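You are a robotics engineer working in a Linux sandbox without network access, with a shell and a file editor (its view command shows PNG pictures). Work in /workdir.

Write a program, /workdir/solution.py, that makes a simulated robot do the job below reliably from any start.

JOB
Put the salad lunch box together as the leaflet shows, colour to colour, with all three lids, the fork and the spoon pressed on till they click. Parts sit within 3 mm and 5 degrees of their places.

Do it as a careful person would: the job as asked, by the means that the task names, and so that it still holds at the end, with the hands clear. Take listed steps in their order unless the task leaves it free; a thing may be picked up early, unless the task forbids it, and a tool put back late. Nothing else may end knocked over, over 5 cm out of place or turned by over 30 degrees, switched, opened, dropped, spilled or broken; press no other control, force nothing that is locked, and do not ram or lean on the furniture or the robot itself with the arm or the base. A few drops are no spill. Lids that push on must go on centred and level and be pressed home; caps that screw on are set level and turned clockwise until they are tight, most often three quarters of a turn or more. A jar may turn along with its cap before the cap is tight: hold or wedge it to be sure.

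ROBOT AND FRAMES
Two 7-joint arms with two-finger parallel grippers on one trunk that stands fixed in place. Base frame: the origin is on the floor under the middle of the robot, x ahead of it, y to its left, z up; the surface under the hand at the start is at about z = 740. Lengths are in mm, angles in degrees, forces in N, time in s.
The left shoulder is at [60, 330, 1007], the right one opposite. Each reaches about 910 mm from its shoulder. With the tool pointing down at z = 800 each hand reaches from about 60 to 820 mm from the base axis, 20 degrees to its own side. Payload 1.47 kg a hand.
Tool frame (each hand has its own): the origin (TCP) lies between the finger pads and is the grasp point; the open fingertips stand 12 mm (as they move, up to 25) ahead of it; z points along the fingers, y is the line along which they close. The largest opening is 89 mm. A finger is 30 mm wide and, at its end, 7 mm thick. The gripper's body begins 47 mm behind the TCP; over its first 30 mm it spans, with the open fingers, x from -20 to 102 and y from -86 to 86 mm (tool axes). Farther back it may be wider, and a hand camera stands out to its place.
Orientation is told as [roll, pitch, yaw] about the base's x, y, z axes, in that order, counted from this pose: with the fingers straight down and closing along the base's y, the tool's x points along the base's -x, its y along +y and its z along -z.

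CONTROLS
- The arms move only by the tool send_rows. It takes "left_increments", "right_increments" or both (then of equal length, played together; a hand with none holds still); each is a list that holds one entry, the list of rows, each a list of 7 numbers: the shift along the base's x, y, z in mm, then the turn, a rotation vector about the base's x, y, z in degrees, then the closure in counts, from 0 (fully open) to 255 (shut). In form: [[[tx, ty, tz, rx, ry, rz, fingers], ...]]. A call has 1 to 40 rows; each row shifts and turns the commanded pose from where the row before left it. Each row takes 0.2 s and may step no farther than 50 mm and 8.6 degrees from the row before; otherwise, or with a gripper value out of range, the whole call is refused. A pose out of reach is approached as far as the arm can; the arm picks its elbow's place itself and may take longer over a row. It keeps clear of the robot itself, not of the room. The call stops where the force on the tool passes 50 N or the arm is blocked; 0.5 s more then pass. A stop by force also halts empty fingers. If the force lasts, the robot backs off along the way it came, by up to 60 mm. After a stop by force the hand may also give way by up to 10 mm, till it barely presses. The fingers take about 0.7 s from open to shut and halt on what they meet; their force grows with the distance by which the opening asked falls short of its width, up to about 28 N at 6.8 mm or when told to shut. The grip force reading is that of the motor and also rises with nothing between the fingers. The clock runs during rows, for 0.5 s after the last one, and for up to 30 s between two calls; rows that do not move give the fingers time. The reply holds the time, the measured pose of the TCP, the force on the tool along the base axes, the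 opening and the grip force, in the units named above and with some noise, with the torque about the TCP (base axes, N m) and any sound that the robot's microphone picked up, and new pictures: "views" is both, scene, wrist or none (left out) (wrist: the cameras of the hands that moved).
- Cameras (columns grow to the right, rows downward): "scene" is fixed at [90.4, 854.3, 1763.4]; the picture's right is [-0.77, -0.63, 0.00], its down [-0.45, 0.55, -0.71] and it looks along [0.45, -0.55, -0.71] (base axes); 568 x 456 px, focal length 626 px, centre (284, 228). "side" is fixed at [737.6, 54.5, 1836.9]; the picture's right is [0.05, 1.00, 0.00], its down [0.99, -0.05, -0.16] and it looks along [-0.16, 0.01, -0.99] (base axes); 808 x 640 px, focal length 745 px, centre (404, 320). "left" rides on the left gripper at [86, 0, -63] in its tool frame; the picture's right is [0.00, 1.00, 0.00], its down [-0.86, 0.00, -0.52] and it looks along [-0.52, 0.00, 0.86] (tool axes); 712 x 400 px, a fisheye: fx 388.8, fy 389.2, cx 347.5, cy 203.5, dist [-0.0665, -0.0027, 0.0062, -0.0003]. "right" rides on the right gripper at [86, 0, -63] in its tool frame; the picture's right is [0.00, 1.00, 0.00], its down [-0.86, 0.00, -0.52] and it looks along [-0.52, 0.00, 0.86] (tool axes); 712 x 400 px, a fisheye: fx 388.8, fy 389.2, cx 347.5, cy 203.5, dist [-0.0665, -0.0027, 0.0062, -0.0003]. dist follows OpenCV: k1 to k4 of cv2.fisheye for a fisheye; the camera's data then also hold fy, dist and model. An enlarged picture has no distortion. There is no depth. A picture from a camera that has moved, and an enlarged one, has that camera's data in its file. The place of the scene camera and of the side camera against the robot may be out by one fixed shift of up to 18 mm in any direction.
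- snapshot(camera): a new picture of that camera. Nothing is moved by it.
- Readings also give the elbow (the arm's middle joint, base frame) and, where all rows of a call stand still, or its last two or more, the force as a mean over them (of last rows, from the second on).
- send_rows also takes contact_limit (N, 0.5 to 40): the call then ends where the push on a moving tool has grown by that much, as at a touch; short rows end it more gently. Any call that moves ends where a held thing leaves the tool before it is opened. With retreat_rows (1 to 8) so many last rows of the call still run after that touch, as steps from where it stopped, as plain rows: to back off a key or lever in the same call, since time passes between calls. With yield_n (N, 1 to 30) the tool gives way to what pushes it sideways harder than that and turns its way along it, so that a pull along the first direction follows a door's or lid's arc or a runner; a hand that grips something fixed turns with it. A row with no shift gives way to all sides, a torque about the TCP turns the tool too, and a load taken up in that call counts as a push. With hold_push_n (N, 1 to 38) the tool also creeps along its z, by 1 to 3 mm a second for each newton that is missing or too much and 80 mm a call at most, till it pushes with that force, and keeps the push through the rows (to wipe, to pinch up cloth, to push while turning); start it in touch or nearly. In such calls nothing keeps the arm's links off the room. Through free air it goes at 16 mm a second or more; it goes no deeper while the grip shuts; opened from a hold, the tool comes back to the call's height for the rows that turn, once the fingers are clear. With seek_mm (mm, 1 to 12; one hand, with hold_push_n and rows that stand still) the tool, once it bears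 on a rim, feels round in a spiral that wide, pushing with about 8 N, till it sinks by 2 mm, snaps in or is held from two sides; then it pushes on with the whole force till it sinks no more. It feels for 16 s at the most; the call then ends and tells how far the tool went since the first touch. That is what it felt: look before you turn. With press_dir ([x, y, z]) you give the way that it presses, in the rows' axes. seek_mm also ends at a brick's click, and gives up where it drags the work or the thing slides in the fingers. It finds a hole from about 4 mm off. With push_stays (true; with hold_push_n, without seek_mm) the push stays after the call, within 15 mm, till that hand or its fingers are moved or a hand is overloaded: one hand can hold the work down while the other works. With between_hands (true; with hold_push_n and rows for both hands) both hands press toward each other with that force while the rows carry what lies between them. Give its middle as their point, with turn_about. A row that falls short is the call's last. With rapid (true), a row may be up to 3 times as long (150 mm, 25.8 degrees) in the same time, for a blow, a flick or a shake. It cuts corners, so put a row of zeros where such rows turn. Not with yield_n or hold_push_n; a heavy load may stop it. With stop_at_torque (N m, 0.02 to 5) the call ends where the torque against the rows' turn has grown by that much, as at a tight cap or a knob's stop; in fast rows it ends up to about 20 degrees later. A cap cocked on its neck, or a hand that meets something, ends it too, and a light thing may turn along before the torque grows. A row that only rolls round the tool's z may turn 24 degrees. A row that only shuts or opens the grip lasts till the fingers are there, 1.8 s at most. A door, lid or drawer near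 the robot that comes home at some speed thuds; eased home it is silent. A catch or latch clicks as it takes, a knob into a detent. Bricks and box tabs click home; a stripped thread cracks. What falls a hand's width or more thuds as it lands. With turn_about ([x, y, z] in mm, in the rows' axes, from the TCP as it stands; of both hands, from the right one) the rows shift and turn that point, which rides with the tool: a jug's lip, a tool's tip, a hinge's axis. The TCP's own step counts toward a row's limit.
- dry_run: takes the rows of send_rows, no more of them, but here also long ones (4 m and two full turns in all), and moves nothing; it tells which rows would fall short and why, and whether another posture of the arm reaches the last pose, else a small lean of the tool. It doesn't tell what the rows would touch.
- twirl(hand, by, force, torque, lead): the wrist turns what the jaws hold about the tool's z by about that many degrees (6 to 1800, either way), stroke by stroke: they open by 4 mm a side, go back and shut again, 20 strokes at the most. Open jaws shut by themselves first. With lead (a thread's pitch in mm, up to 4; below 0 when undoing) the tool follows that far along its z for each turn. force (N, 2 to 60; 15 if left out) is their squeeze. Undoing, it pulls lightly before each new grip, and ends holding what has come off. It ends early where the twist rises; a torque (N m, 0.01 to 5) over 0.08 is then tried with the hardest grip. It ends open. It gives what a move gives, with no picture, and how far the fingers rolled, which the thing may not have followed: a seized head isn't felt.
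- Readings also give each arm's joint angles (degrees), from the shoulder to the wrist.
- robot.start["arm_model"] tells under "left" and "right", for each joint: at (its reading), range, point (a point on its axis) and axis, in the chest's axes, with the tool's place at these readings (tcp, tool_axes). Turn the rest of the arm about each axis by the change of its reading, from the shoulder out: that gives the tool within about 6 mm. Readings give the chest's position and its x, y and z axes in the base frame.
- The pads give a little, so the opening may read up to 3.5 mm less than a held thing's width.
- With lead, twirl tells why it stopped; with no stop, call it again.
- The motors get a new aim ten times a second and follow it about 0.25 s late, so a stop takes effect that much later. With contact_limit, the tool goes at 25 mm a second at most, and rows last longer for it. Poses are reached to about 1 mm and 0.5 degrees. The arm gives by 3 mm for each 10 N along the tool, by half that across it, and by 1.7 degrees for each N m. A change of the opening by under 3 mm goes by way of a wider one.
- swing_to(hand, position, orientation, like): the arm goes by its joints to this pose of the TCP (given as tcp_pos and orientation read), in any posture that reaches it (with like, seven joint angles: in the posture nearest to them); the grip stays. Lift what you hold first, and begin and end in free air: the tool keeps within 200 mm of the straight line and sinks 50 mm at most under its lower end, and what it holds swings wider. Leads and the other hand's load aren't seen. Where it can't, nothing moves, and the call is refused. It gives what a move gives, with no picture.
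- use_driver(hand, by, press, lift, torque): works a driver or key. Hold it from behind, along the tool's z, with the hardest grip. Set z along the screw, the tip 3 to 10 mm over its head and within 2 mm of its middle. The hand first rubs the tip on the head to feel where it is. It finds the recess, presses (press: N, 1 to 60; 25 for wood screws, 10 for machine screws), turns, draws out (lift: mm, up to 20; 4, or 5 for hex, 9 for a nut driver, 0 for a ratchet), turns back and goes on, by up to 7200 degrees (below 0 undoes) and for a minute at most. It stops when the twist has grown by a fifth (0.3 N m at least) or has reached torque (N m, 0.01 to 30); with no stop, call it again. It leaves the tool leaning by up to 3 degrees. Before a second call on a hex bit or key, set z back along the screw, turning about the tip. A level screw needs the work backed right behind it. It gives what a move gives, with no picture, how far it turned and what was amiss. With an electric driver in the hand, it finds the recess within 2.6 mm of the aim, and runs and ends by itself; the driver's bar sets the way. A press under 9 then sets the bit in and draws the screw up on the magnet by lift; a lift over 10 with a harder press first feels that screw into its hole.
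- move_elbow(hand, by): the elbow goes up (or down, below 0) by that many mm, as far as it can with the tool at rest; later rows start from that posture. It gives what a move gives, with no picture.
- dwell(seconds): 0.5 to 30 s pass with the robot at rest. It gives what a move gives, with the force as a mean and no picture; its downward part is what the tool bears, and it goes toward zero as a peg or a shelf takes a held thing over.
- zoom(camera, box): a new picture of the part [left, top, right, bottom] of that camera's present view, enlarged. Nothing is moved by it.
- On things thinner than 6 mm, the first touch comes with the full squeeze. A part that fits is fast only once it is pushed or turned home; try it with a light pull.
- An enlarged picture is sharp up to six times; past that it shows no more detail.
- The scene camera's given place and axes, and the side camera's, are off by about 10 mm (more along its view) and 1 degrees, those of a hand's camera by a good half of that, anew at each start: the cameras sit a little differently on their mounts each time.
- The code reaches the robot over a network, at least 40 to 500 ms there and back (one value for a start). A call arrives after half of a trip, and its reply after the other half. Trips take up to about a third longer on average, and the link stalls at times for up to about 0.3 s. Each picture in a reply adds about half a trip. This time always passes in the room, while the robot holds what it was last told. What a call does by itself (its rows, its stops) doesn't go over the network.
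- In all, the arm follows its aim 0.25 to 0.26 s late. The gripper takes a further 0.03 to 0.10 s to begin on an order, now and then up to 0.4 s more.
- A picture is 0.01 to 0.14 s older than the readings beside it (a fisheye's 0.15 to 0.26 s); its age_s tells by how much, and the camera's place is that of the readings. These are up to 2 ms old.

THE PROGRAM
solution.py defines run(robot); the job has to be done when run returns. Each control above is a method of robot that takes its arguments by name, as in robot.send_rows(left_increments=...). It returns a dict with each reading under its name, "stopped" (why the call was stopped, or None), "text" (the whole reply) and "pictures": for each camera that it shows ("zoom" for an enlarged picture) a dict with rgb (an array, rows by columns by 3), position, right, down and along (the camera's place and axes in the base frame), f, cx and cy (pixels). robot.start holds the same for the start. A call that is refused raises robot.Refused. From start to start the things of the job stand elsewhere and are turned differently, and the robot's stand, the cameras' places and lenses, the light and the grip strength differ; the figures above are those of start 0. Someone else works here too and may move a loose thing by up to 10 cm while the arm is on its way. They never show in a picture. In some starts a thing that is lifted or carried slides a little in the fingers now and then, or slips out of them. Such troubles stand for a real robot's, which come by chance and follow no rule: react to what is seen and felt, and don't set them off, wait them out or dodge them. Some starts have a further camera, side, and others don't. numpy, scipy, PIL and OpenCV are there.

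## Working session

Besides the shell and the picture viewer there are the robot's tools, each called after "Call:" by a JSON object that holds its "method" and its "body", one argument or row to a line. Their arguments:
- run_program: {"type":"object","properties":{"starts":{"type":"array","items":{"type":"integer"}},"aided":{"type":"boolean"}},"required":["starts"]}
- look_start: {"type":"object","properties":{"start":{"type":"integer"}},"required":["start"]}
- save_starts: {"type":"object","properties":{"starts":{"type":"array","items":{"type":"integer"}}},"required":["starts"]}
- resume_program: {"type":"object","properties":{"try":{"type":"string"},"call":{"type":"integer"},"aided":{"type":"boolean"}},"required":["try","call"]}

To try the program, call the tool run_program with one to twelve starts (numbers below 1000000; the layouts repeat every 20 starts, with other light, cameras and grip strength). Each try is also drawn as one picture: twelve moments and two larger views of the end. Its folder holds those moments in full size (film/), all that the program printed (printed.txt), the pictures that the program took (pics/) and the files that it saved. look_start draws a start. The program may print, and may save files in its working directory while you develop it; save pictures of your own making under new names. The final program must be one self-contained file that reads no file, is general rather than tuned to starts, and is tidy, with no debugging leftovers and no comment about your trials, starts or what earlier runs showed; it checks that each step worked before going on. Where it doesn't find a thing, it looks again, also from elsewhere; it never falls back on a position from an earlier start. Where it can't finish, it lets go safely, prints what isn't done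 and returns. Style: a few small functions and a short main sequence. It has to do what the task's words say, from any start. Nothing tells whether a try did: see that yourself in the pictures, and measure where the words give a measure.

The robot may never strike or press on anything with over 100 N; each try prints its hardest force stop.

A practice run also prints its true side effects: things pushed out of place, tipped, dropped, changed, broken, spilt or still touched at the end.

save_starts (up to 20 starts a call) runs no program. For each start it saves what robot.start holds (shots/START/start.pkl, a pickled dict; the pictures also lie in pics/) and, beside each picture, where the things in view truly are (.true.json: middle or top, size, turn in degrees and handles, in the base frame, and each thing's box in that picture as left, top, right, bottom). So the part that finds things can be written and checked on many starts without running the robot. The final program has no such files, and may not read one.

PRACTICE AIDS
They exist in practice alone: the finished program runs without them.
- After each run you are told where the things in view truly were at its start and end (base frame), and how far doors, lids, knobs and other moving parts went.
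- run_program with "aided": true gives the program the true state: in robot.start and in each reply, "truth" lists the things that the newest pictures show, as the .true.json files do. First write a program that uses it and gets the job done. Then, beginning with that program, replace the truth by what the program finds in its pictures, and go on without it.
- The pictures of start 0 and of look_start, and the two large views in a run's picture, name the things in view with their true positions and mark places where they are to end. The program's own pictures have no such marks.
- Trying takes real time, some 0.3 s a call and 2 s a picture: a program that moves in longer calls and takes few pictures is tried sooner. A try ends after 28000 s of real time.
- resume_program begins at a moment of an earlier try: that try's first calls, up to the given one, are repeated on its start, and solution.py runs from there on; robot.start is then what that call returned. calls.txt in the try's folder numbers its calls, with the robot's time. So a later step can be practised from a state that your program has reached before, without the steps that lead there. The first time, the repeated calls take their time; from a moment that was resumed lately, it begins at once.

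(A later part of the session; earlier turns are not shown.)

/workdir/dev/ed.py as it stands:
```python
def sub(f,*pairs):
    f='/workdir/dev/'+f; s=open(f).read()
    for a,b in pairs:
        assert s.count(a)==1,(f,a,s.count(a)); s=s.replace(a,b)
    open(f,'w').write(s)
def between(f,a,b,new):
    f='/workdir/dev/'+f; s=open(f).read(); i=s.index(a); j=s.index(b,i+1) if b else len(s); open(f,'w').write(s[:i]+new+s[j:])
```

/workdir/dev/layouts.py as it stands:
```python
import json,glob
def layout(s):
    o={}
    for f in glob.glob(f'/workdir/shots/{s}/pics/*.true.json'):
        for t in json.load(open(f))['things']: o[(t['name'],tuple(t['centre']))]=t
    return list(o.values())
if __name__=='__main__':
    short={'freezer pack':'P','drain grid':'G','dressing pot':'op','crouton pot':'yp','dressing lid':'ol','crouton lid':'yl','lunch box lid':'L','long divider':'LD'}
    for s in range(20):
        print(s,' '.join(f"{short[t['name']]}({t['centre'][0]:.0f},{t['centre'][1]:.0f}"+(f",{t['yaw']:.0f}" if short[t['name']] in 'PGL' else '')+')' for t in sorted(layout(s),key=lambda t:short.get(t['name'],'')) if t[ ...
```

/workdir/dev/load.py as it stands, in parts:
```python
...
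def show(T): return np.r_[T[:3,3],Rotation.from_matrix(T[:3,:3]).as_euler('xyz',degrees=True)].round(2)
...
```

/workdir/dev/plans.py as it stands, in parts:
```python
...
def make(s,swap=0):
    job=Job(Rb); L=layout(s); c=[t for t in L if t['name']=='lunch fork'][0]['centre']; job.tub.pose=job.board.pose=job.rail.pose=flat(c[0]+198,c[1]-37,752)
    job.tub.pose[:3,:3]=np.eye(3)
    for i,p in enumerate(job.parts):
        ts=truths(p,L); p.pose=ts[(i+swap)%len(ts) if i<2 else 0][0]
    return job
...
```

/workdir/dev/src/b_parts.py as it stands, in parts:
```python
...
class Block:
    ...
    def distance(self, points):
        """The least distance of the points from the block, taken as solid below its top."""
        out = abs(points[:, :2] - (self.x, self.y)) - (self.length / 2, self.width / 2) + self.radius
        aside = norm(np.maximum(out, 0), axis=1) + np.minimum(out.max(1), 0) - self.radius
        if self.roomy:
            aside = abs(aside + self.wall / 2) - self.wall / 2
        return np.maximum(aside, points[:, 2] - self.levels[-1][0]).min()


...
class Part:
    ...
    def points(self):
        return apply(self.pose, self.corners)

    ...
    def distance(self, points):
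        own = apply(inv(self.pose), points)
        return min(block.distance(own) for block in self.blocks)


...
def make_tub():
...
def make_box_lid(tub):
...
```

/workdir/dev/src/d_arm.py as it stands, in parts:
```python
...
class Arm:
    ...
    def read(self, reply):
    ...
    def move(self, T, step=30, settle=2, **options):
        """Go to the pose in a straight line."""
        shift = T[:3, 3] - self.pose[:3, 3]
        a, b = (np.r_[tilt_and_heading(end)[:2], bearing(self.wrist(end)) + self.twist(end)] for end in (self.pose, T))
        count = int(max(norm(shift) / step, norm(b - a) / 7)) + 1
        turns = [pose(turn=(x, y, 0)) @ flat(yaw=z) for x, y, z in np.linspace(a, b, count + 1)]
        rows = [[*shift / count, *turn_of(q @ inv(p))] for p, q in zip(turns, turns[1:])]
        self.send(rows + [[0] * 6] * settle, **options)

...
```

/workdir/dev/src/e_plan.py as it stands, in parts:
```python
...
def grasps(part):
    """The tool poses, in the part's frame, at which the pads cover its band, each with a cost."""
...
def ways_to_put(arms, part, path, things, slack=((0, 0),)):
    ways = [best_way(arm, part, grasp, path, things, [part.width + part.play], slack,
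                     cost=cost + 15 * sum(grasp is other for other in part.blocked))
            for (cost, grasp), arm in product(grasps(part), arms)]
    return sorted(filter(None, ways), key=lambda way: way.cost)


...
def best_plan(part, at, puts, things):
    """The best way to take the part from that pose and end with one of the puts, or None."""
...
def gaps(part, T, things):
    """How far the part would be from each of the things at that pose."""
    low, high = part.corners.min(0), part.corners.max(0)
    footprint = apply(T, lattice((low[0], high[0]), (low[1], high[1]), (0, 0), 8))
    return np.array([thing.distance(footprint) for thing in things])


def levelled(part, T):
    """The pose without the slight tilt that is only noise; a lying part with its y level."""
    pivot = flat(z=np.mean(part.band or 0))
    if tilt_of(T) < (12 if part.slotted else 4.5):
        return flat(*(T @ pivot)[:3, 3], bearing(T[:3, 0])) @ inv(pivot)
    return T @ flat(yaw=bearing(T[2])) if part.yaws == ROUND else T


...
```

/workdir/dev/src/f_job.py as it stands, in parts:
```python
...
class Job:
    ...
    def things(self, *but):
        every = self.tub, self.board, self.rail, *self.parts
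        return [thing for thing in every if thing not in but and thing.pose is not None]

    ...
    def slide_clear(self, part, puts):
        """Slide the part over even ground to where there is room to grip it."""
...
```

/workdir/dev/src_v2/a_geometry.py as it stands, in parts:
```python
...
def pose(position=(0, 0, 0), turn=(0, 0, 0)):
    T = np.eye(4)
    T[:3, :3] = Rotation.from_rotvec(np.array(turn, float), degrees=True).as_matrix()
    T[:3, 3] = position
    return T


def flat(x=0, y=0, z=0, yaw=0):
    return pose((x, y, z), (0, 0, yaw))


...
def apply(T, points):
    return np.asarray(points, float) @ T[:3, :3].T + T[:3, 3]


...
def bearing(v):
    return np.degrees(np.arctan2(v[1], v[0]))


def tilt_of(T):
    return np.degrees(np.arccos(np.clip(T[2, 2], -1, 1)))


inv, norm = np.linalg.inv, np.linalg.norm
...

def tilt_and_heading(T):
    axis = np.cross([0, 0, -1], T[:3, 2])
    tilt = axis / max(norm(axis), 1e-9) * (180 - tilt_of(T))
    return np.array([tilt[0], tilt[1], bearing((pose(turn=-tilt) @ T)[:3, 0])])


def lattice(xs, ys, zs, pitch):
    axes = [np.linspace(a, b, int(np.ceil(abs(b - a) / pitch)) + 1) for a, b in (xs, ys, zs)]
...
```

View /workdir/runs/016_start54/film.png

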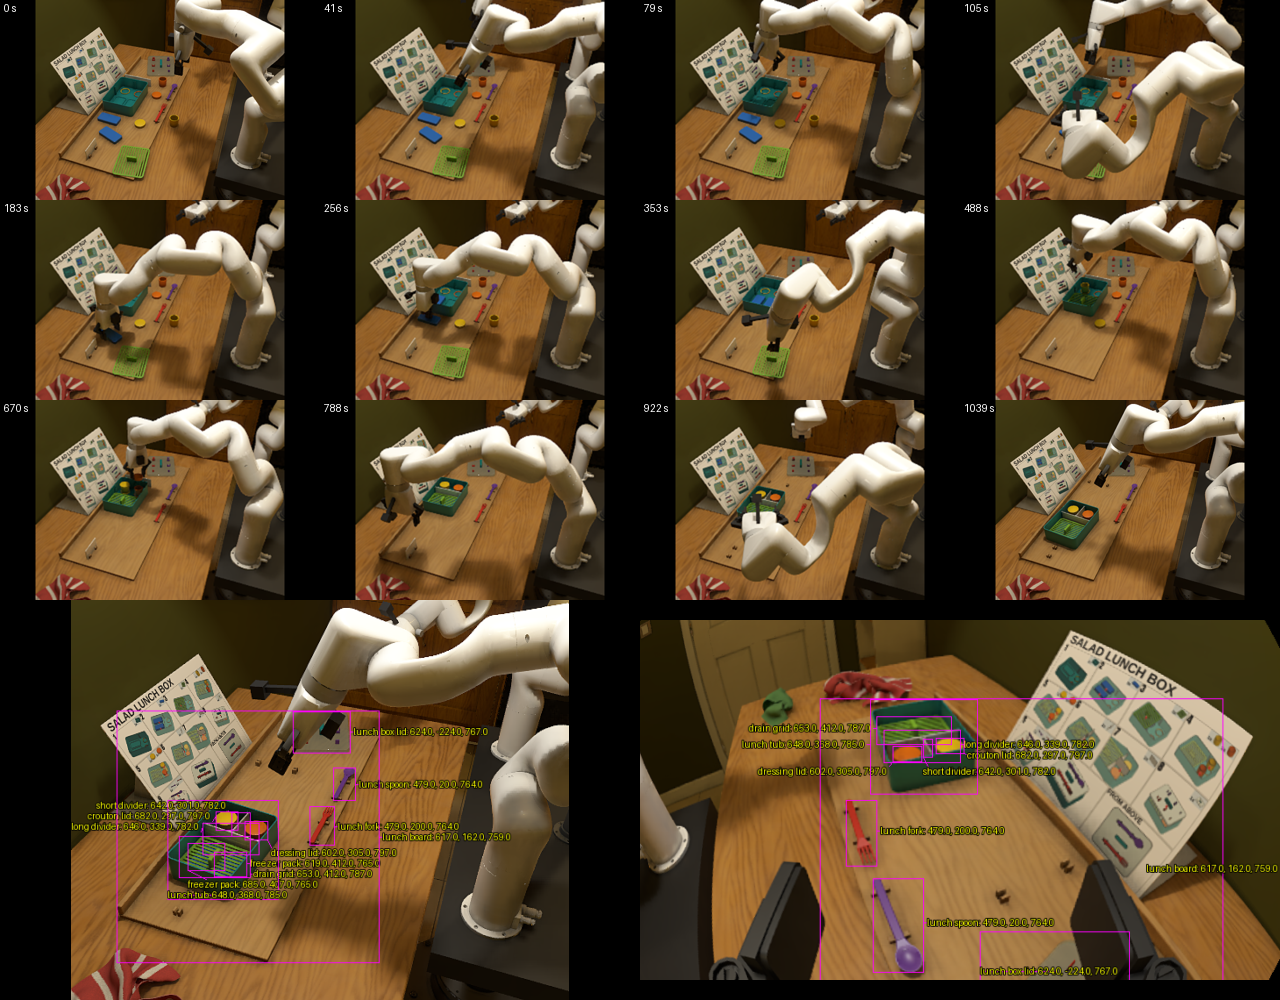

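```bash
cd /workdir/dev; cat load.py; cat > /tmp/a.py <<'E'
exec(open('/workdir/dev/load.py').read())
tub=make_tub(); lid=make_box_lid(tub)
g=[g for c,g in grasps(lid) if abs(180-tilt_of(g)-40)<1]
for G in g:
  A=flat(623,-224,860,109)@G; B=flat(677,162,860,-90)@G
  a,b=tilt_and_heading(A),tilt_and_heading(B)
  print(a,b)
  for s in np.linspace(0,1,9):
    x,y,z=a+(b-a)*s
    T=pose(turn=(x,y,0))@flat(yaw=z)@DOWN; T[:3,3]=(A+(B-A)*s)[:3,3]
    P=apply(T@inv(G),lid.corners); i=P[:,2].argmin(); print(round(s,2),P[i].round())
E
python3 /tmp/a.py; n=$(grep -n '== long divider' ../runs/016_start47/out.txt | head -1| cut -d: -f1); sed -n "$((n-3)),$((n+40))p" ../runs/016_start47/out.txt | cut -c1-260
```

```text
import glob,pickle,sys,time
for f in sorted(glob.glob('/workdir/dev/src/*.py')): exec(compile(open(f).read(),f,'exec'))
np.set_printoptions(suppress=True,linewidth=200,precision=2)
def show(T): return np.r_[T[:3,3],Rotation.from_matrix(T[:3,:3]).as_euler('xyz',degrees=True)].round(2)
def over(v,items,size=None,crop=True):
    im=np.ascontiguousarray(np.clip(v.rgb[...,::-1]*1.2,0,255).astype(np.uint8)); P=[]
    for part,T in items:
        for _,c,q in drawn(part,T,[v]): w,n=outline(v,q); P.append(w@q)
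    P=np.vstack(P); lo=np.zeros(2); h=im.shape[0]
    if crop and len(P):
        h=min(h,max(np.ptp(P,axis=0))+30); lo=(P.min(0)+P.max(0))/2-h/2
    k=(size or 712)/h; im=cv2.warpAffine(im,np.array([[k,0,-lo[0]*k],[0,k,-lo[1]*k]]),(size or 712,)*2,flags=cv2.INTER_CUBIC)
    for p in (P-lo)*k: cv2.circle(im,(int(round(p[0])),int(round(p[1]))),1,(255,255,255),-1)
    return im
def sheet(ims,cols,out='/tmp/m.png'):
    ims=list(ims)
    while len(ims)%cols: ims.append(ims[0]*0)
    cv2.imwrite(out,np.vstack([np.hstack(ims[i:i+cols]) for i in range(0,len(ims),cols)]))
TN={'tub':'lunch tub','box lid':'lunch box lid','spoon':'lunch spoon','fork':'lunch fork'}
def truths(part,things):
    o=[]
    for t in things or []:
        if t['name']==TN.get(part.name,part.name):
            c=t['centre']; T=flat(c[0],c[1],t['foot_top_z'][0] if t['tilt']==0 else c[2]-t['size'][2]/2,t['yaw'])
            if 'divider' in part.name or part.name=='tub': T=T@flat(yaw=90)
            if part.name=='long divider': T=T@flat(y=3)
            o.append((T,t['tilt']))
    return o
[ 37.82  13.02 109.  ] [-40.  -0. -90.]
0.0 [ 524. -138.  860.]
0.12 [697. -80. 819.]
0.25 [717. -79. 790.]
0.38 [722. -87. 779.]
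0.5 [692.  42. 785.]
0.62 [729.  50. 779.]
0.75 [755.  46. 790.]
0.88 [765.  45. 819.]
1.0 [742.  49. 860.]
[-37.82 -13.02 -71.  ] [40. -0. 90.]
0.0 [ 524. -138.  860.]
0.12 [ 745. -218.  828.]
0.25 [ 745. -128.  806.]
0.38 [734. -38. 797.]
0.5 [736. -83. 800.]
0.62 [756.   8. 797.]
0.75 [766. 101. 806.]
0.88 [765. 191. 828.]
1.0 [742.  49. 860.]
   # 409 swin l 640.7 [728.5, 46.2, 1003.3] [21.6, 21.4, 158.7] F [0.0, 0.6, 0.0] M [-0.01, 0.0, 0.0] w 88.3 0.0 q [5, 39, 19, 66, 13, 57, -13]  
   # 410 send l 642.5 [728.4, 46.1, 1003.2] [21.6, 21.4, 158.7] F [-0.34, -0.16, -0.09] M [0.0, -0.01, -0.02] w 88.3 0.0 q [5, 39, 19, 66, 13, 57, -13]  
 rec62 long divider [729. -48. 752.  -4.  -0.   0.] err [ 0.2 -0.7  0.1] yaw 0.0 tilt 3.6/3 0.4s
== long divider right cost 18 lean 30 put [0. 0. 0. 0.]
   # 412 send l 644.0 [728.4, 46.2, 1003.2] [21.6, 21.4, 158.7] F [0.24, -0.07, 0.33] M [-0.02, 0.0, 0.0] w 88.3 0.1 q [5, 39, 19, 66, 13, 57, -13]  
   # 413 swin l 647.0 [546.7, 509.4, 1052.6] [0.3, 79.9, 114.8] F [-1.3, 0.8, -1.0] M [-0.01, -0.01, 0.0] w 88.3 0.0 q [-58, 24, 12, 99, 65, 100, -125]  
   # 414 send l 648.0 [546.7, 509.2, 1052.3] [0.6, 79.9, 115.1] F [-0.14, -0.08, -0.35] M [0.0, 0.01, -0.02] w 88.3 0.2 q [-58, 24, 12, 99, 65, 100, -125]  
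   # 415 send r 648.9 [549.7, -286.0, 1044.1] [0.1, 80.1, -114.3] F [0.42, 0.11, 0.27] M [0.03, -0.04, 0.0] w 88.9 0.0 q [-24, 1, 1, 129, 83, 83, -130]  
   # 416 swin r 653.0 [723.0, -48.5, 939.9] [0.1, 29.8, -179.7] F [0.4, 0.1, -0.3] M [0.0, 0.02, -0.02] w 88.9 0.1 q [24, 33, 2, 86, -23, 36, 41]  
   # 417 send r 654.0 [722.9, -48.8, 939.8] [0.1, 29.8, -179.7] F [-0.35, -0.14, 0.09] M [0.01, 0.0, -0.02] w 88.9 0.0 q [24, 33, 2, 86, -23, 36, 41]  
 fit63 long divider v[97] s=0.46 d=[ 0.   0.9 -0.   0.  -0.  -0. ] err [0.1 1.  0.1] yaw -0.0 tilt 0.0/3
   # 419 send r 655.8 [722.9, -48.8, 939.8] [0.1, 29.8, -179.7] F [0.04, 0.02, 0.12] M [-0.04, -0.03, -0.02] w 31.0 0.1 q [24, 33, 2, 86, -23, 36, 41]  
   # 420 send r 657.0 [724.0, -48.9, 917.0] [-0.1, 30.3, 179.7] F [0.42, 0.41, -0.27] M [0.0, 0.02, 0.03] w 31.0 0.1 q [25, 35, 0, 87, -24, 33, 43]  
   # 421 send r 661.2 [724.6, -47.2, 838.2] [-0.1, 30.2, -179.8] F [0.24, -0.29, 0.05] M [-0.04, -0.01, 0.03] w 31.0 0.0 q [26, 42, -2, 89, -27, 24, 47] {'contact_limit': 5} 
 fit64 long divider v[98] s=0.45 d=[ 0.   0.5 -0.   0.  -0.  -0. ] err [0.1 1.5 0. ] yaw -0.0 tilt 0.1/3
   # 423 send r 662.8 [723.7, -47.2, 836.6] [0.1, 29.7, 179.8] F [-0.15, 0.09, -0.09] M [0.02, 0.01, -0.03] w 31.0 0.1 q [26, 42, -2, 88, -26, 25, 47]  
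   # 424 send r 665.8 [723.3, -46.8, 807.8] [-0.1, 30.1, -179.8] F [0.18, -0.04, -0.2] M [0.03, 0.02, 0.0] w 31.0 0.2 q [27, 45, -4, 89, -28, 21, 49] {'contact_limit': 4} 
   # 425 send r 667.2 [724.3, -50.1, 807.8] [0.2, 30.0, -179.8] F [-0.05, -2.68, 0.4] M [-0.17, -0.07, 0.11] w 8.5 23.5 q [27, 45, -4, 89, -28, 21, 48]  
   # 426 send r 669.7 [723.2, -48.4, 916.9] [-0.3, 29.9, 179.8] F [-0.1, -0.6, -0.6] M [0.0, 0.01, 0.01] w 8.5 23.9 q [25, 35, 0, 87, -23, 33, 42]  
   # 427 send r 672.1 [722.3, 83.7, 916.4] [-0.1, 30.2, -179.9] F [0.19, 0.24, -0.21] M [-0.01, -0.01, 0.02] w 8.5 23.6 q [36, 51, 0, 59, -23, 47, 48]  
 fit65 long divider v[99, 100] s=0.22 d=[ 1.2 -0.4  2.6 -0.1  0.6  0. ] err [ 0.7 -0.6 17.2] yaw 0.2 tilt 0.3/0
== set down long divider right lean 30 [729. -44. 752.   0.  -0.  -0.]
   # 430 send r 675.1 [726.1, -46.7, 914.6] [0.2, 30.1, -179.9] F [-0.19, -0.25, -0.45] M [0.01, 0.01, 0.02] w 9.1 23.9 q [26, 36, -1, 86, -23, 33, 42]  
   # 431 send r 679.5 [722.8, -46.1, 836.2] [0.2, 30.1, -179.9] F [-0.4, 0.1, 0.9] M [-0.01, -0.04, 0.04] w 9.1 23.7 q [28, 42, -4, 89, -26, 24, 47] {'contact_limit': 4} stopped in row 19 (right hand): LIMIT
   # 432 send r 680.9 [722.8, -46.0, 836.3] [0.2, 30.1, -179.9] F [-0.09, 0.16, 0.04] M [-0.02, 0.0, -0.02] w 14.2 0.1 q [28, 42, -4, 89, -26, 24, 47]  
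   # 433 send r 683.1 [723.8, -45.2, 940.3] [0.2, 30.1, -179.9] F [0.2, 0.2, -0.2] M [0.02, 0.03, 0.0] w 14.2 0.1 q [26, 34, 0, 85, -22, 36, 40]  
the long divider has shifted in the hand
   # 434 send r 684.1 [723.8, -45.4, 939.9] [0.2, 30.1, -179.9] F [-0.01, -0.22, -0.2] M [0.01, 0.03, 0.01] w 14.2 0.1 q [26, 34, 0, 85, -22, 36, 40]  
   # 435 swin r 686.1 [605.6, -100.0, 983.6] [0.4, 45.0, -156.8] F [-0.1, -0.4, -0.4] M [0.0, 0.03, 0.0] w 14.2 0.1 q [-34, 7, 52, 130, -39, 1, 31]  
   # 436 send r 687.7 [605.4, -99.1, 982.7] [0.2, 45.0, -156.8] F [0.17, 0.05, 0.08] M [0.0, 0.0, 0.01] w 89.0 0.0 q [-34, 7, 52, 130, -39, 1, 31]  
   # 438 swin r 690.0 [733.7, -136.1, 1006.6] [-21.1, 17.8, -163.6] F [1.5, -0.2, 0.4] M [0.04, -0.01, 0.04] w 89.0 0.1 q [-2, 36, 18, 68, 14, 62, -14]  
   # 439 send r 691.0 [733.5, -136.0, 1006.4] [-21.1, 17.8, -163.6] F [0.19, 0.21, -0.02] M [0.0, -0.01, 0.0] w 89.0 0.1 q [-2, 36, 18, 69, 13, 62, -14]  
   # 441 swin r 693.0 [669.8, 16.6, 1005.6] [20.9, 17.7, -150.6] F [-0.4, -0.5, -0.2] M [0.02, -0.01, 0.02] w 89.0 0.0 q [46, 36, -15, 68, -16, 62, 14]  
   # 442 send r 694.0 [668.8, 17.3, 1006.6] [20.9, 17.7, -150.5] F [-0.27, 0.0, 0.06] M [0.0, 0.0, 0.01] w 89.0 0.1 q [46, 36, -15, 68, -16, 62, 14]  
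 rec66 long divider None  0.1s
 rec67 long divider None  0.0s
 rec68 long divider None  0.0s
   # 444 send r 695.2 [668.8, 17.3, 1006.5] [20.9, 17.7, -150.5] F [0.17, 0.3, -0.09] M [0.01, -0.04, 0.01] w 89.0 0.0 q [46, 36, -15, 68, -16, 62, 14]  
   # 445 swin r 698.9 [546.8, -285.2, 1051.7] [0.1, 80.1, -114.1] F [-0.1, 0.3, -0.1] M [0.03, 0.0, -0.03] w 89.0 0.0 q [-12, 0, -11, 129, 83, 83, -129]  
   # 446 send r 699.9 [547.0, -285.1, 1051.6] [-0.2, 80.1, -114.3] F [0.0, 0.12, -0.09] M [-0.02, -0.03, 0.04] w 89.0 0.0 q [-12, 0, -11, 129, 83, 83, -129]  
   # 447 send l 700.7 [546.8, 508.9, 1051.9] [0.7, 79.9, 115.1] F [-0.27, 0.09, -0.12] M [0.01, -0.01, 0.01] w 88.3 0.1 q [-58, 24, 12, 99, 65, 100, -125]  
   # 448 swin l 704.0 [428.4, 154.8, 1099.2] [0.0, 25.0, 154.5] F [1.2, 1.0, 0.9] M [-0.01, 0.02, 0.0] w 88.3 0.1 q [25, -33, 0, 134, 0, 54, 0]  
   # 449 send l 705.0 [428.4, 154.7, 1099.3] [0.1, 24.9, 154.5] F [0.23, 0.27, 0.13] M [0.02, -0.01, -0.01] w 88.3 0.0 q [25, -33, 0, 134, 0, 54, 0]  
   # 451 swin l 706.7 [606.5, 148.5, 1099.5] [0.0, 24.8, 161.3] F [-0.1, 0.4, 0.6] M [0.06, 0.01, 0.02] w 88.3 0.0 q [21, 0, -2, 104, 0, 51, 0]  
```

```bash
cd /workdir/dev; cat plans.py | head -60; cat slides.py; python3 slides.py 2>&1 | tail -40
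```

```text
exec(open('/workdir/dev/load.py').read())
from layouts import layout
import os; exec(os.environ.get('X',''))
class Rb: start=pickle.load(open('/workdir/shots/0/start.pkl','rb')); Refused=KeyError
def make(s,swap=0):
    job=Job(Rb); L=layout(s); c=[t for t in L if t['name']=='lunch fork'][0]['centre']; job.tub.pose=job.board.pose=job.rail.pose=flat(c[0]+198,c[1]-37,752)
    job.tub.pose[:3,:3]=np.eye(3)
    for i,p in enumerate(job.parts):
        ts=truths(p,L); p.pose=ts[(i+swap)%len(ts) if i<2 else 0][0]
    return job
def draw(job,k=.55):
    im=np.full((330,600,3),255,np.uint8); f=lambda P:np.c_[300-(P[:,1]-60)*k,(900-P[:,0])*k].astype(np.int32)
    for t in job.things(None):
        for b in t.blocks: cv2.polylines(im,[cv2.convexHull(f(apply(t.pose,b.corners)))],True,(255,0,0) if b.colour=='blue' else (0,0,0))
    return im
if sys.argv[0].endswith('plans.py'):
  ims=[]
  for s in map(int,sys.argv[1].split(',')) if len(sys.argv)>1 else range(20):
    for swap in (0,1):
        job=make(s,swap); o=f"{s}.{swap}"; t=time.time(); im=draw(job)
        for p in job.parts[:2 if swap else None]:
            try:
                o+=' '; job.search=lambda p:None; job.secure=lambda p:True; job.pick=lambda p,w:None; job.let_go=lambda *a:None; log=[]
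                job.transfer=lambda p,plan:log.append(f"{plan.put.arm.name[0]}{plan.cost:.0f}")
                def sd(p,a,g,spot): p.pose=spot; log.append('S')
                def push(p,f,sl):
                    top=flat(*apply(p.pose,(*p.spots[0][:2],p.band[1]))); w=cheapest(ways_to_put(job.arms,TOUCH,[top,flat(*sl)@top],job.things(p)))
                    p.pose=flat(*sl)@p.pose; log.append(f"D({sl[0]:.0f},{sl[1]:.0f},{w and round(w.cost)})")
                job.set_down=sd; job.push=push
                job.attempt(p) or job.attempt(p); o+=''.join(log)
            except Trouble: o+=" NONE"; cv2.circle(im,(int(300-(p.pose[1,3]-60)*.55),int((900-p.pose[0,3])*.55)),5,(0,0,255),-1)
            p.pose=p.place
        print(o,f"{time.time()-t:.0f}s",flush=True)
        if 'NONE' in o and not swap: cv2.putText(im,str(s),(5,25),0,.8,(0,0,255),2); ims.append(im)
  if ims: sheet(ims,2)
exec(open('/workdir/dev/replay.py').read())
for n in sys.argv[1:]:
    r=Run(n); print(n)
    class V: pass
    for k,f in enumerate(r.rec['fits']):
        if f['T'] is not None and tuple(f['spread'])==(3, 0.3, 3, 0.3, 3, 0.3) and len(f['views'])==2:
            vs=[]
            for i in f['views']:
                v=V(); v.truth=r.rec['views'][i]['truth']; vs.append(v)
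            p=PARTS[f['name']]; print('  ',k,f['name'][:13].ljust(13),'prior',error(p,f['T'],vs).round(1),'fit',error(p,f['F'],vs).round(1))
```

```bash
cd /workdir/dev; cat > /tmp/a.py <<'E'
exec(open('/workdir/dev/plans.py').read())
rec=pickle.load(open('/workdir/runs/016_start59/rec.pkl','rb'))
job=make(19); F=[f['F'] for f in rec['fits']]
job.tub.pose=F[19]; job.board.pose=job.rail.pose=flat(677.24,61.68,751.85,-0.03)
for i,p in enumerate(job.parts): p.pose=levelled(p,F[i+1])
job.parts[0].pose=levelled(job.parts[0],F[18]); p=job.parts[1]; p.pose=levelled(p,F[20])
for dx in (0,0.3,0.6,1):
    job.parts[0].pose=flat(dx)@levelled(job.parts[0],F[18])
    puts=ways_to_put(job.arms,p,[p.place],job.things(p),p.slack)
    print(dx,len(puts),[(w.arm.name,round(w.cost),show(w.offset)[2:].round().tolist(),round(180-tilt_of(w.grasp))) for w in puts[:4]])
    job.push=lambda *a:print('push',a[1:])
    try: job.slide_clear(p,puts)
    except Trouble as e: print(e)
others=job.things(p,job.board)
print([(t.name,round(g,1)) for t,g in zip(others,gaps(p,p.pose,others))])
for h in (60,90,120,150,180):
  for c in (4,7,10,13):
    st=10*np.array([np.cos(np.radians(h)),np.sin(np.radians(h))]); T=flat(*c*st)@p.pose
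    print(h,c,gaps(p,T,others).min().round(1),job.board.distance((flat(*2*st)@T)[None,:3,3]).round(1),best_plan(p,T,puts,job.things(p)) is not None)
E
python3 /tmp/a.py; python3 slides.py 016_start{47,49,50,54,58} 015_start{2,21,25,33} | awk '{print}' | cut -c1-120 | grep -E 'start|-[3-9]\.[0-9] |-1[0-9]\.' | head -60
```

```text
016_start47
016_start49
016_start50
   68 long divider  prior [-1.2 -0.3 -3.8 -0.   0.1] fit [-0.6 -0.1 -0.2 -0.2  0.2]
016_start54
016_start58
   86 spoon         prior [ 0.2  0.3 -0.5  0.4 -1.1] fit [ 0.4  0.  -3.7  0.1  0.3]
015_start2
015_start21
015_start25
015_start33Traceback (most recent call last):
  File "/tmp/a.py", line 1, in <module>
    exec(open('/workdir/dev/plans.py').read())
    ~~~~^^^^^^^^^^^^^^^^^^^^^^^^^^^^^^^^^^^^^^
  File "<string>", line 2, in <module>
ModuleNotFoundError: No module named 'layouts'
```

```bash
cd /workdir/dev; PYTHONPATH=. python3 /tmp/a.py; python3 slides.py 016_start{47,49,50,58} | cut -c1-120
```

```text
016_start47
   16 freezer pack  prior [ 0.2 -0.6  0.3 -0.   0. ] fit [ 0.2 -0.8  0.5  0.   0. ]
   23 freezer pack  prior [-0.4  0.7 -0.4  0.  -0.9] fit [-0.2  0.1 -0.1  0.1 -0.8]
   30 drain grid    prior [ 0.2  0.1 -0.1  0.3 -0.6] fit [ 0.3 -0.2  0.2  0.3 -0.4]
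   37 crouton pot   prior [ 0.6 -0.  -0.3  0.  -0.7] fit [ 0.7  0.2 -0.3  0.  -0.6]
   44 dressing pot  prior [ 0.2 -0.2 -0.9  0.   0.3] fit [ 0.5 -0.3  0.1  0.   0.3]
   51 crouton lid   prior [ 0.6 -0.2  0.8  0.   0.3] fit [0.2 0.4 0.1 0.  0.6]
   58 dressing lid  prior [ 0.3 -0.5  0.8  0.  -0.6] fit [ 0.5  0.4  0.2  0.  -0.2]
   65 long divider  prior [-0.8 -0.2 14.6  0.2  0.2] fit [ 0.7 -0.6 17.2  0.2  0.3]
016_start49
   16 freezer pack  prior [ 0.5 -0.2 -0.3  0.2 -0.1] fit [ 0.3 -0.2 -0.5  0.4 -0. ]
   23 freezer pack  prior [-0.3  0.4  0.6  0.4  0.2] fit [-0.5  0.   0.1  0.4  0.3]
   30 drain grid    prior [-0.5 -0.5  0.2  0.5  0.2] fit [-0.6 -0.8  0.   0.6  0.4]
   37 crouton pot   prior [ 0.1 -0.5  0.6  0.   0.4] fit [ 0.4 -0.4  0.7  0.   0.7]
   44 dressing pot  prior [-0.4  0.1 -0.1  0.   0.4] fit [-0.3 -0.2  0.1  0.   0.5]
   51 crouton lid   prior [ 0.3 -0.1 -0.2  0.  -0.7] fit [-0.1 -0.5  0.5  0.  -0.3]
   58 dressing lid  prior [ 0.8 -0.8 -0.1  0.  -0.7] fit [ 0.3 -0.5 -0.2  0.  -0.2]
   65 long divider  prior [ 0.5 -0.5 -0.2  0.2  0.2] fit [ 0.3 -0.3  1.6  0.2  0.5]
   67 long divider  prior [ 0.1 -0.5  0.5  0.3  0.1] fit [ 1.3 -0.5  0.5  0.2  0.2]
   72 short divider prior [-0.   0.1 -0.6  0.4  0.2] fit [ 0.2 -0.2 -0.1  0.7  0.1]
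   83 box lid       prior [-0.6 -1.  -1.1  0.2 -0.9] fit [-0.5 -0.6 -1.   0.3 -0.8]
   90 spoon         prior [-0.2 -0.5 -1.2  0.3  0.2] fit [-0.6  0.1 -0.7  0.1  0.2]
   99 fork          prior [ 0.3 -0.3 -0.2  0.5  0.1] fit [ 0.1 -0.6 -1.1  0.4  1.5]
016_start50
   16 freezer pack  prior [0.1 0.1 0.3 0.5 0.1] fit [0.2 0.  0.2 0.5 0.1]
   23 freezer pack  prior [-0.   0.7  0.5 -0.1  0.1] fit [ 0.   0.8  0.3 -0.1  0.2]
   30 drain grid    prior [0.3 0.  0.7 0.2 0. ] fit [0.4 0.2 0.8 0.1 0.4]
   37 crouton pot   prior [ 0.   0.1  0.6  0.  -0.9] fit [-0.2  0.4  0.6  0.  -0.8]
   44 dressing pot  prior [-0.  -0.1  0.3  0.  -0.8] fit [-0.4  0.4  0.3  0.  -0.5]
   51 crouton lid   prior [-0.  -0.7  1.1  0.  -0.8] fit [-0.  -0.5  0.6  0.   2.3]
   61 dressing lid  prior [ 0.2  0.2  0.2  0.  -0.6] fit [ 0.2  0.4 -0.   0.  -0.7]
   68 long divider  prior [-1.2 -0.3 -3.8 -0.   0.1] fit [-0.6 -0.1 -0.2 -0.2  0.2]
   70 long divider  prior [-0.5 -0.3  0.7 -0.2  0.2] fit [-0.4 -0.2  0.5  0.   0.5]
   75 short divider prior [ 0.4 -0.4  0.3  0.3  0.1] fit [ 1.   0.2 -1.2  0.2  0.6]
   80 box lid       prior [-0.4 -0.6 -0.4 -0.3  0.3] fit [-0.9 -0.3  0.2 -0.2  0.1]
   87 spoon         prior [ 0.4  0.3 -0.5 -0.1 -0.5] fit [ 0.4 -0.1 -0.2 -0.1 -0.5]
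   94 fork          prior [ 0.1 -0.4 -1.2 -0.  -0.7] fit [ 0.3 -1.3 -0.3  0.2 -0.6]
016_start58
   16 freezer pack  prior [ 0.2  0.2  0.9 -0.2  0. ] fit [ 0.3  0.2  0.6 -0.1  0.1]
   27 freezer pack  prior [-0.4 -0.1 -0.4  0.3  0. ] fit [-0.2 -0.7  0.1  0.4 -0. ]
   34 drain grid    prior [-0.4 -0.8  0.3  0.4  0.2] fit [-0.3 -0.7  0.4  0.3  0.2]
   41 crouton pot   prior [ 0.2 -0.1  0.6  0.   0. ] fit [ 0.5 -0.1  0.9  0.   0.1]
   48 dressing pot  prior [-0.3 -0.3 -0.4  0.  -0.7] fit [-0.1 -0.4 -0.1  0.  -0.3]
   55 crouton lid   prior [-0.6 -0.5  0.8  0.  -0.8] fit [-0.4 -0.4  0.5  0.  -0.6]
   62 dressing lid  prior [0.6 0.  0.4 0.  0.3] fit [ 0.2  0.4 -0.1  0.   0.2]
   69 long divider  prior [ 0.6 -0.2  0.5  0.   0.4] fit [ 0.2 -0.   1.3  0.2  0.6]
   74 short divider prior [-0.3 -0.1 -0.4  0.2  0. ] fit [ 0.2 -0.8  0.5  0.4  0.7]
   79 box lid       prior [-0.3  0.7 -0.6 -0.   0.2] fit [-0.3  0.4  0.1 -0.   0.8]
   86 spoon         prior [ 0.2  0.3 -0.5  0.4 -1.1] fit [ 0.4  0.  -3.7  0.1  0.3]
   93 fork          prior [-0.4 -0.7 -0.5  0.2  0.4] fit [-0.2 -0.4 -1.6  0.3  1.5]Traceback (most recent call last):
  File "/tmp/a.py", line 1, in <module>
    exec(open('/workdir/dev/plans.py').read())
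    ~~~~^^^^^^^^^^^^^^^^^^^^^^^^^^^^^^^^^^^^^^
  File "<string>", line 1, in <module>
  File "<string>", line 2, in <module>
  File "/workdir/dev/src/a_geometry.py", line 10, in <module>
    import cv2
ModuleNotFoundError: No module named 'cv2'
```

```bash
cd /workdir/dev; cp /tmp/a.py tmpa.py; python3 tmpa.py
```

```text
0 41 [('left', 17, [8.0, -5.0, 0.0, 180.0], 0), ('left', 19, [5.0, -5.0, 0.0, 180.0], 10), ('left', 20, [8.0, -5.0, 0.0, 180.0], 0), ('left', 20, [8.0, -5.0, 0.0, 180.0], 0)]
there is no way to take the freezer pack
0.3 41 [('left', 17, [8.0, -5.0, 0.0, 180.0], 0), ('left', 19, [5.0, -5.0, 0.0, 180.0], 10), ('left', 20, [8.0, -5.0, 0.0, 180.0], 0), ('left', 20, [8.0, -5.0, 0.0, 180.0], 0)]
there is no way to take the freezer pack
0.6 41 [('left', 17, [8.0, -5.0, 0.0, 180.0], 0), ('left', 19, [5.0, -5.0, 0.0, 180.0], 10), ('left', 20, [8.0, -5.0, 0.0, 180.0], 0), ('left', 20, [8.0, -5.0, 0.0, 180.0], 0)]
there is no way to take the freezer pack
1 41 [('left', 17, [8.0, -5.0, 0.0, 180.0], 0), ('left', 18, [2.0, -5.0, 0.0, 180.0], 10), ('left', 20, [8.0, -5.0, 0.0, 180.0], 0), ('left', 20, [8.0, -5.0, 0.0, 180.0], 0)]
there is no way to take the freezer pack
[('tub', np.float64(18.1)), ('rail', np.float64(81.7)), ('freezer pack', np.float64(36.6)), ('drain grid', np.float64(95.3)), ('crouton pot', np.float64(98.2)), ('dressing pot', np.float64(-20.2)), ('crouton lid', np.float64(297.9)), ('dressing lid', np.float64(165.1)), ('long divider', np.float64(284.3)), ('short divider', np.float64(147.1)), ('box lid', np.float64(409.8)), ('spoon', np.float64(221.0)), ('fork', np.float64(99.8))]
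60 4 -11.7 0.3 False
60 7 12.7 0.3 True
60 10 31.8 0.3 True
60 13 16.8 0.3 True
90 4 -6.4 0.3 False
90 7 22.9 0.3 True
90 10 42.2 0.3 True
90 13 17.1 0.3 True
120 4 -11.1 0.3 False
120 7 14.7 0.3 True
120 10 -0.4 0.3 True
120 13 -3.1 0.3 True
150 4 -19.7 0.3 False
150 7 -9.9 0.3 False
150 10 5.8 0.3 False
150 13 10.0 0.3 True
180 4 -21.0 0.3 True
180 7 -21.5 0.3 True
180 10 -21.9 0.3 True
180 13 -20.7 0.3 True
```

```bash
cd /workdir/dev; cp -r src src_v3; cat > tmpa.py <<'E'
from ed import *
sub('src/a_geometry.py',('''def tilt_and_heading(T):
    axis = np.cross([0, 0, -1], T[:3, 2])
    tilt = axis / max(norm(axis), 1e-9) * (180 - tilt_of(T))
    return np.array([tilt[0], tilt[1], bearing((pose(turn=-tilt) @ T)[:3, 0])])
''','''def tilt_and_heading(T):
    """The tool's tilt about the x and y axes of its heading, and that heading."""
    axis = np.cross([0, 0, -1], T[:3, 2])
    tilt = axis / max(norm(axis), 1e-9) * (180 - tilt_of(T))
    heading = bearing((pose(turn=-tilt) @ T)[:3, 0])
    return np.r_[apply(flat(yaw=-heading), tilt)[:2], heading]
'''))
sub('src/d_arm.py',('turns = [pose(turn=(x, y, 0)) @ flat(yaw=z) for','turns = [flat(yaw=z) @ pose(turn=(x, y, 0)) for'),
 ('"""Go to the pose in a straight line."""','"""Go to the pose in a straight line, turning so that what is held level stays level."""'))
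sub('src/b_parts.py',('"""The least distance of the points from the block, taken as solid below its top."""','"""The least distance of the points from the block and from what it may stand on."""'),
 ('return np.maximum(aside, points[:, 2] - self.levels[-1][0]).min()','return np.max([aside, points[:, 2] - self.levels[-1][0], self.levels[0][0] - 22 - points[:, 2]], 0).min()'))
E
python3 tmpa.py; python3 - <<'E'
from layouts import layout
for s in range(20):
    L=layout(s); c=[t for t in L if t['name']=='lunch fork'][0]['centre']
    print(s,[c[0]+198,c[1]-37],[(t['name'],t['centre'],t['size'],t['tilt']) for t in L if not any(k in t['name'] for k in ('lunch','pot','lid','divider','pack','grid'))][:4])
E
```

```text
0 [727.0, 112.0] []
1 [677.0, 112.0] []
2 [677.0, 112.0] []
3 [677.0, 12.0] []
4 [727.0, 112.0] []
5 [677.0, -38.0] []
6 [727.0, 112.0] []
7 [727.0, 112.0] []
8 [677.0, 62.0] []
9 [727.0, 12.0] []
10 [677.0, 112.0] []
11 [727.0, 12.0] []
12 [677.0, 112.0] []
13 [727.0, -38.0] []
14 [677.0, 162.0] []
15 [677.0, -38.0] []
16 [677.0, 62.0] []
17 [677.0, 112.0] []
18 [677.0, 62.0] []
19 [677.0, 62.0] []
```

```bash
cd /workdir/dev; python3 - <<'E'
import cv2,numpy as np
a=cv2.imread('/workdir/shots/0/pics/000_side.png'); b=cv2.imread('/workdir/shots/0/pics/000_scene.png')
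b=cv2.resize(b,None,fx=640/456,fy=640/456)
cv2.imwrite('/tmp/m.png',np.hstack([a,b[:640]]))
E
ls ../shots/0/pics; cat ../shots/0/pics/000_side.json ../shots/0/pics/000_scene.json | tr -d ' \n'
```

```text
000_left.json
000_left.png
000_left.true.json
000_right.json
000_right.png
000_right.true.json
000_scene.json
000_scene.png
000_scene.true.json
000_side.json
000_side.png
000_side.true.json
{"position":[737.6,54.5,1836.9],"right":[0.0549,0.9985,0.0],"down":[0.9861,-0.0542,-0.1573],"along":[-0.1571,0.0086,-0.9875],"f":745.2,"cx":404.0,"cy":320.0,"age_s":0.082}{"position":[90.4,854.3,1763.4],"right":[-0.7741,-0.633,0.0],"down":[-0.4471,0.5467,-0.708],"along":[0.4482,-0.5481,-0.7062],"f":626.4,"cx":284.0,"cy":228.0,"age_s":0.091}
```

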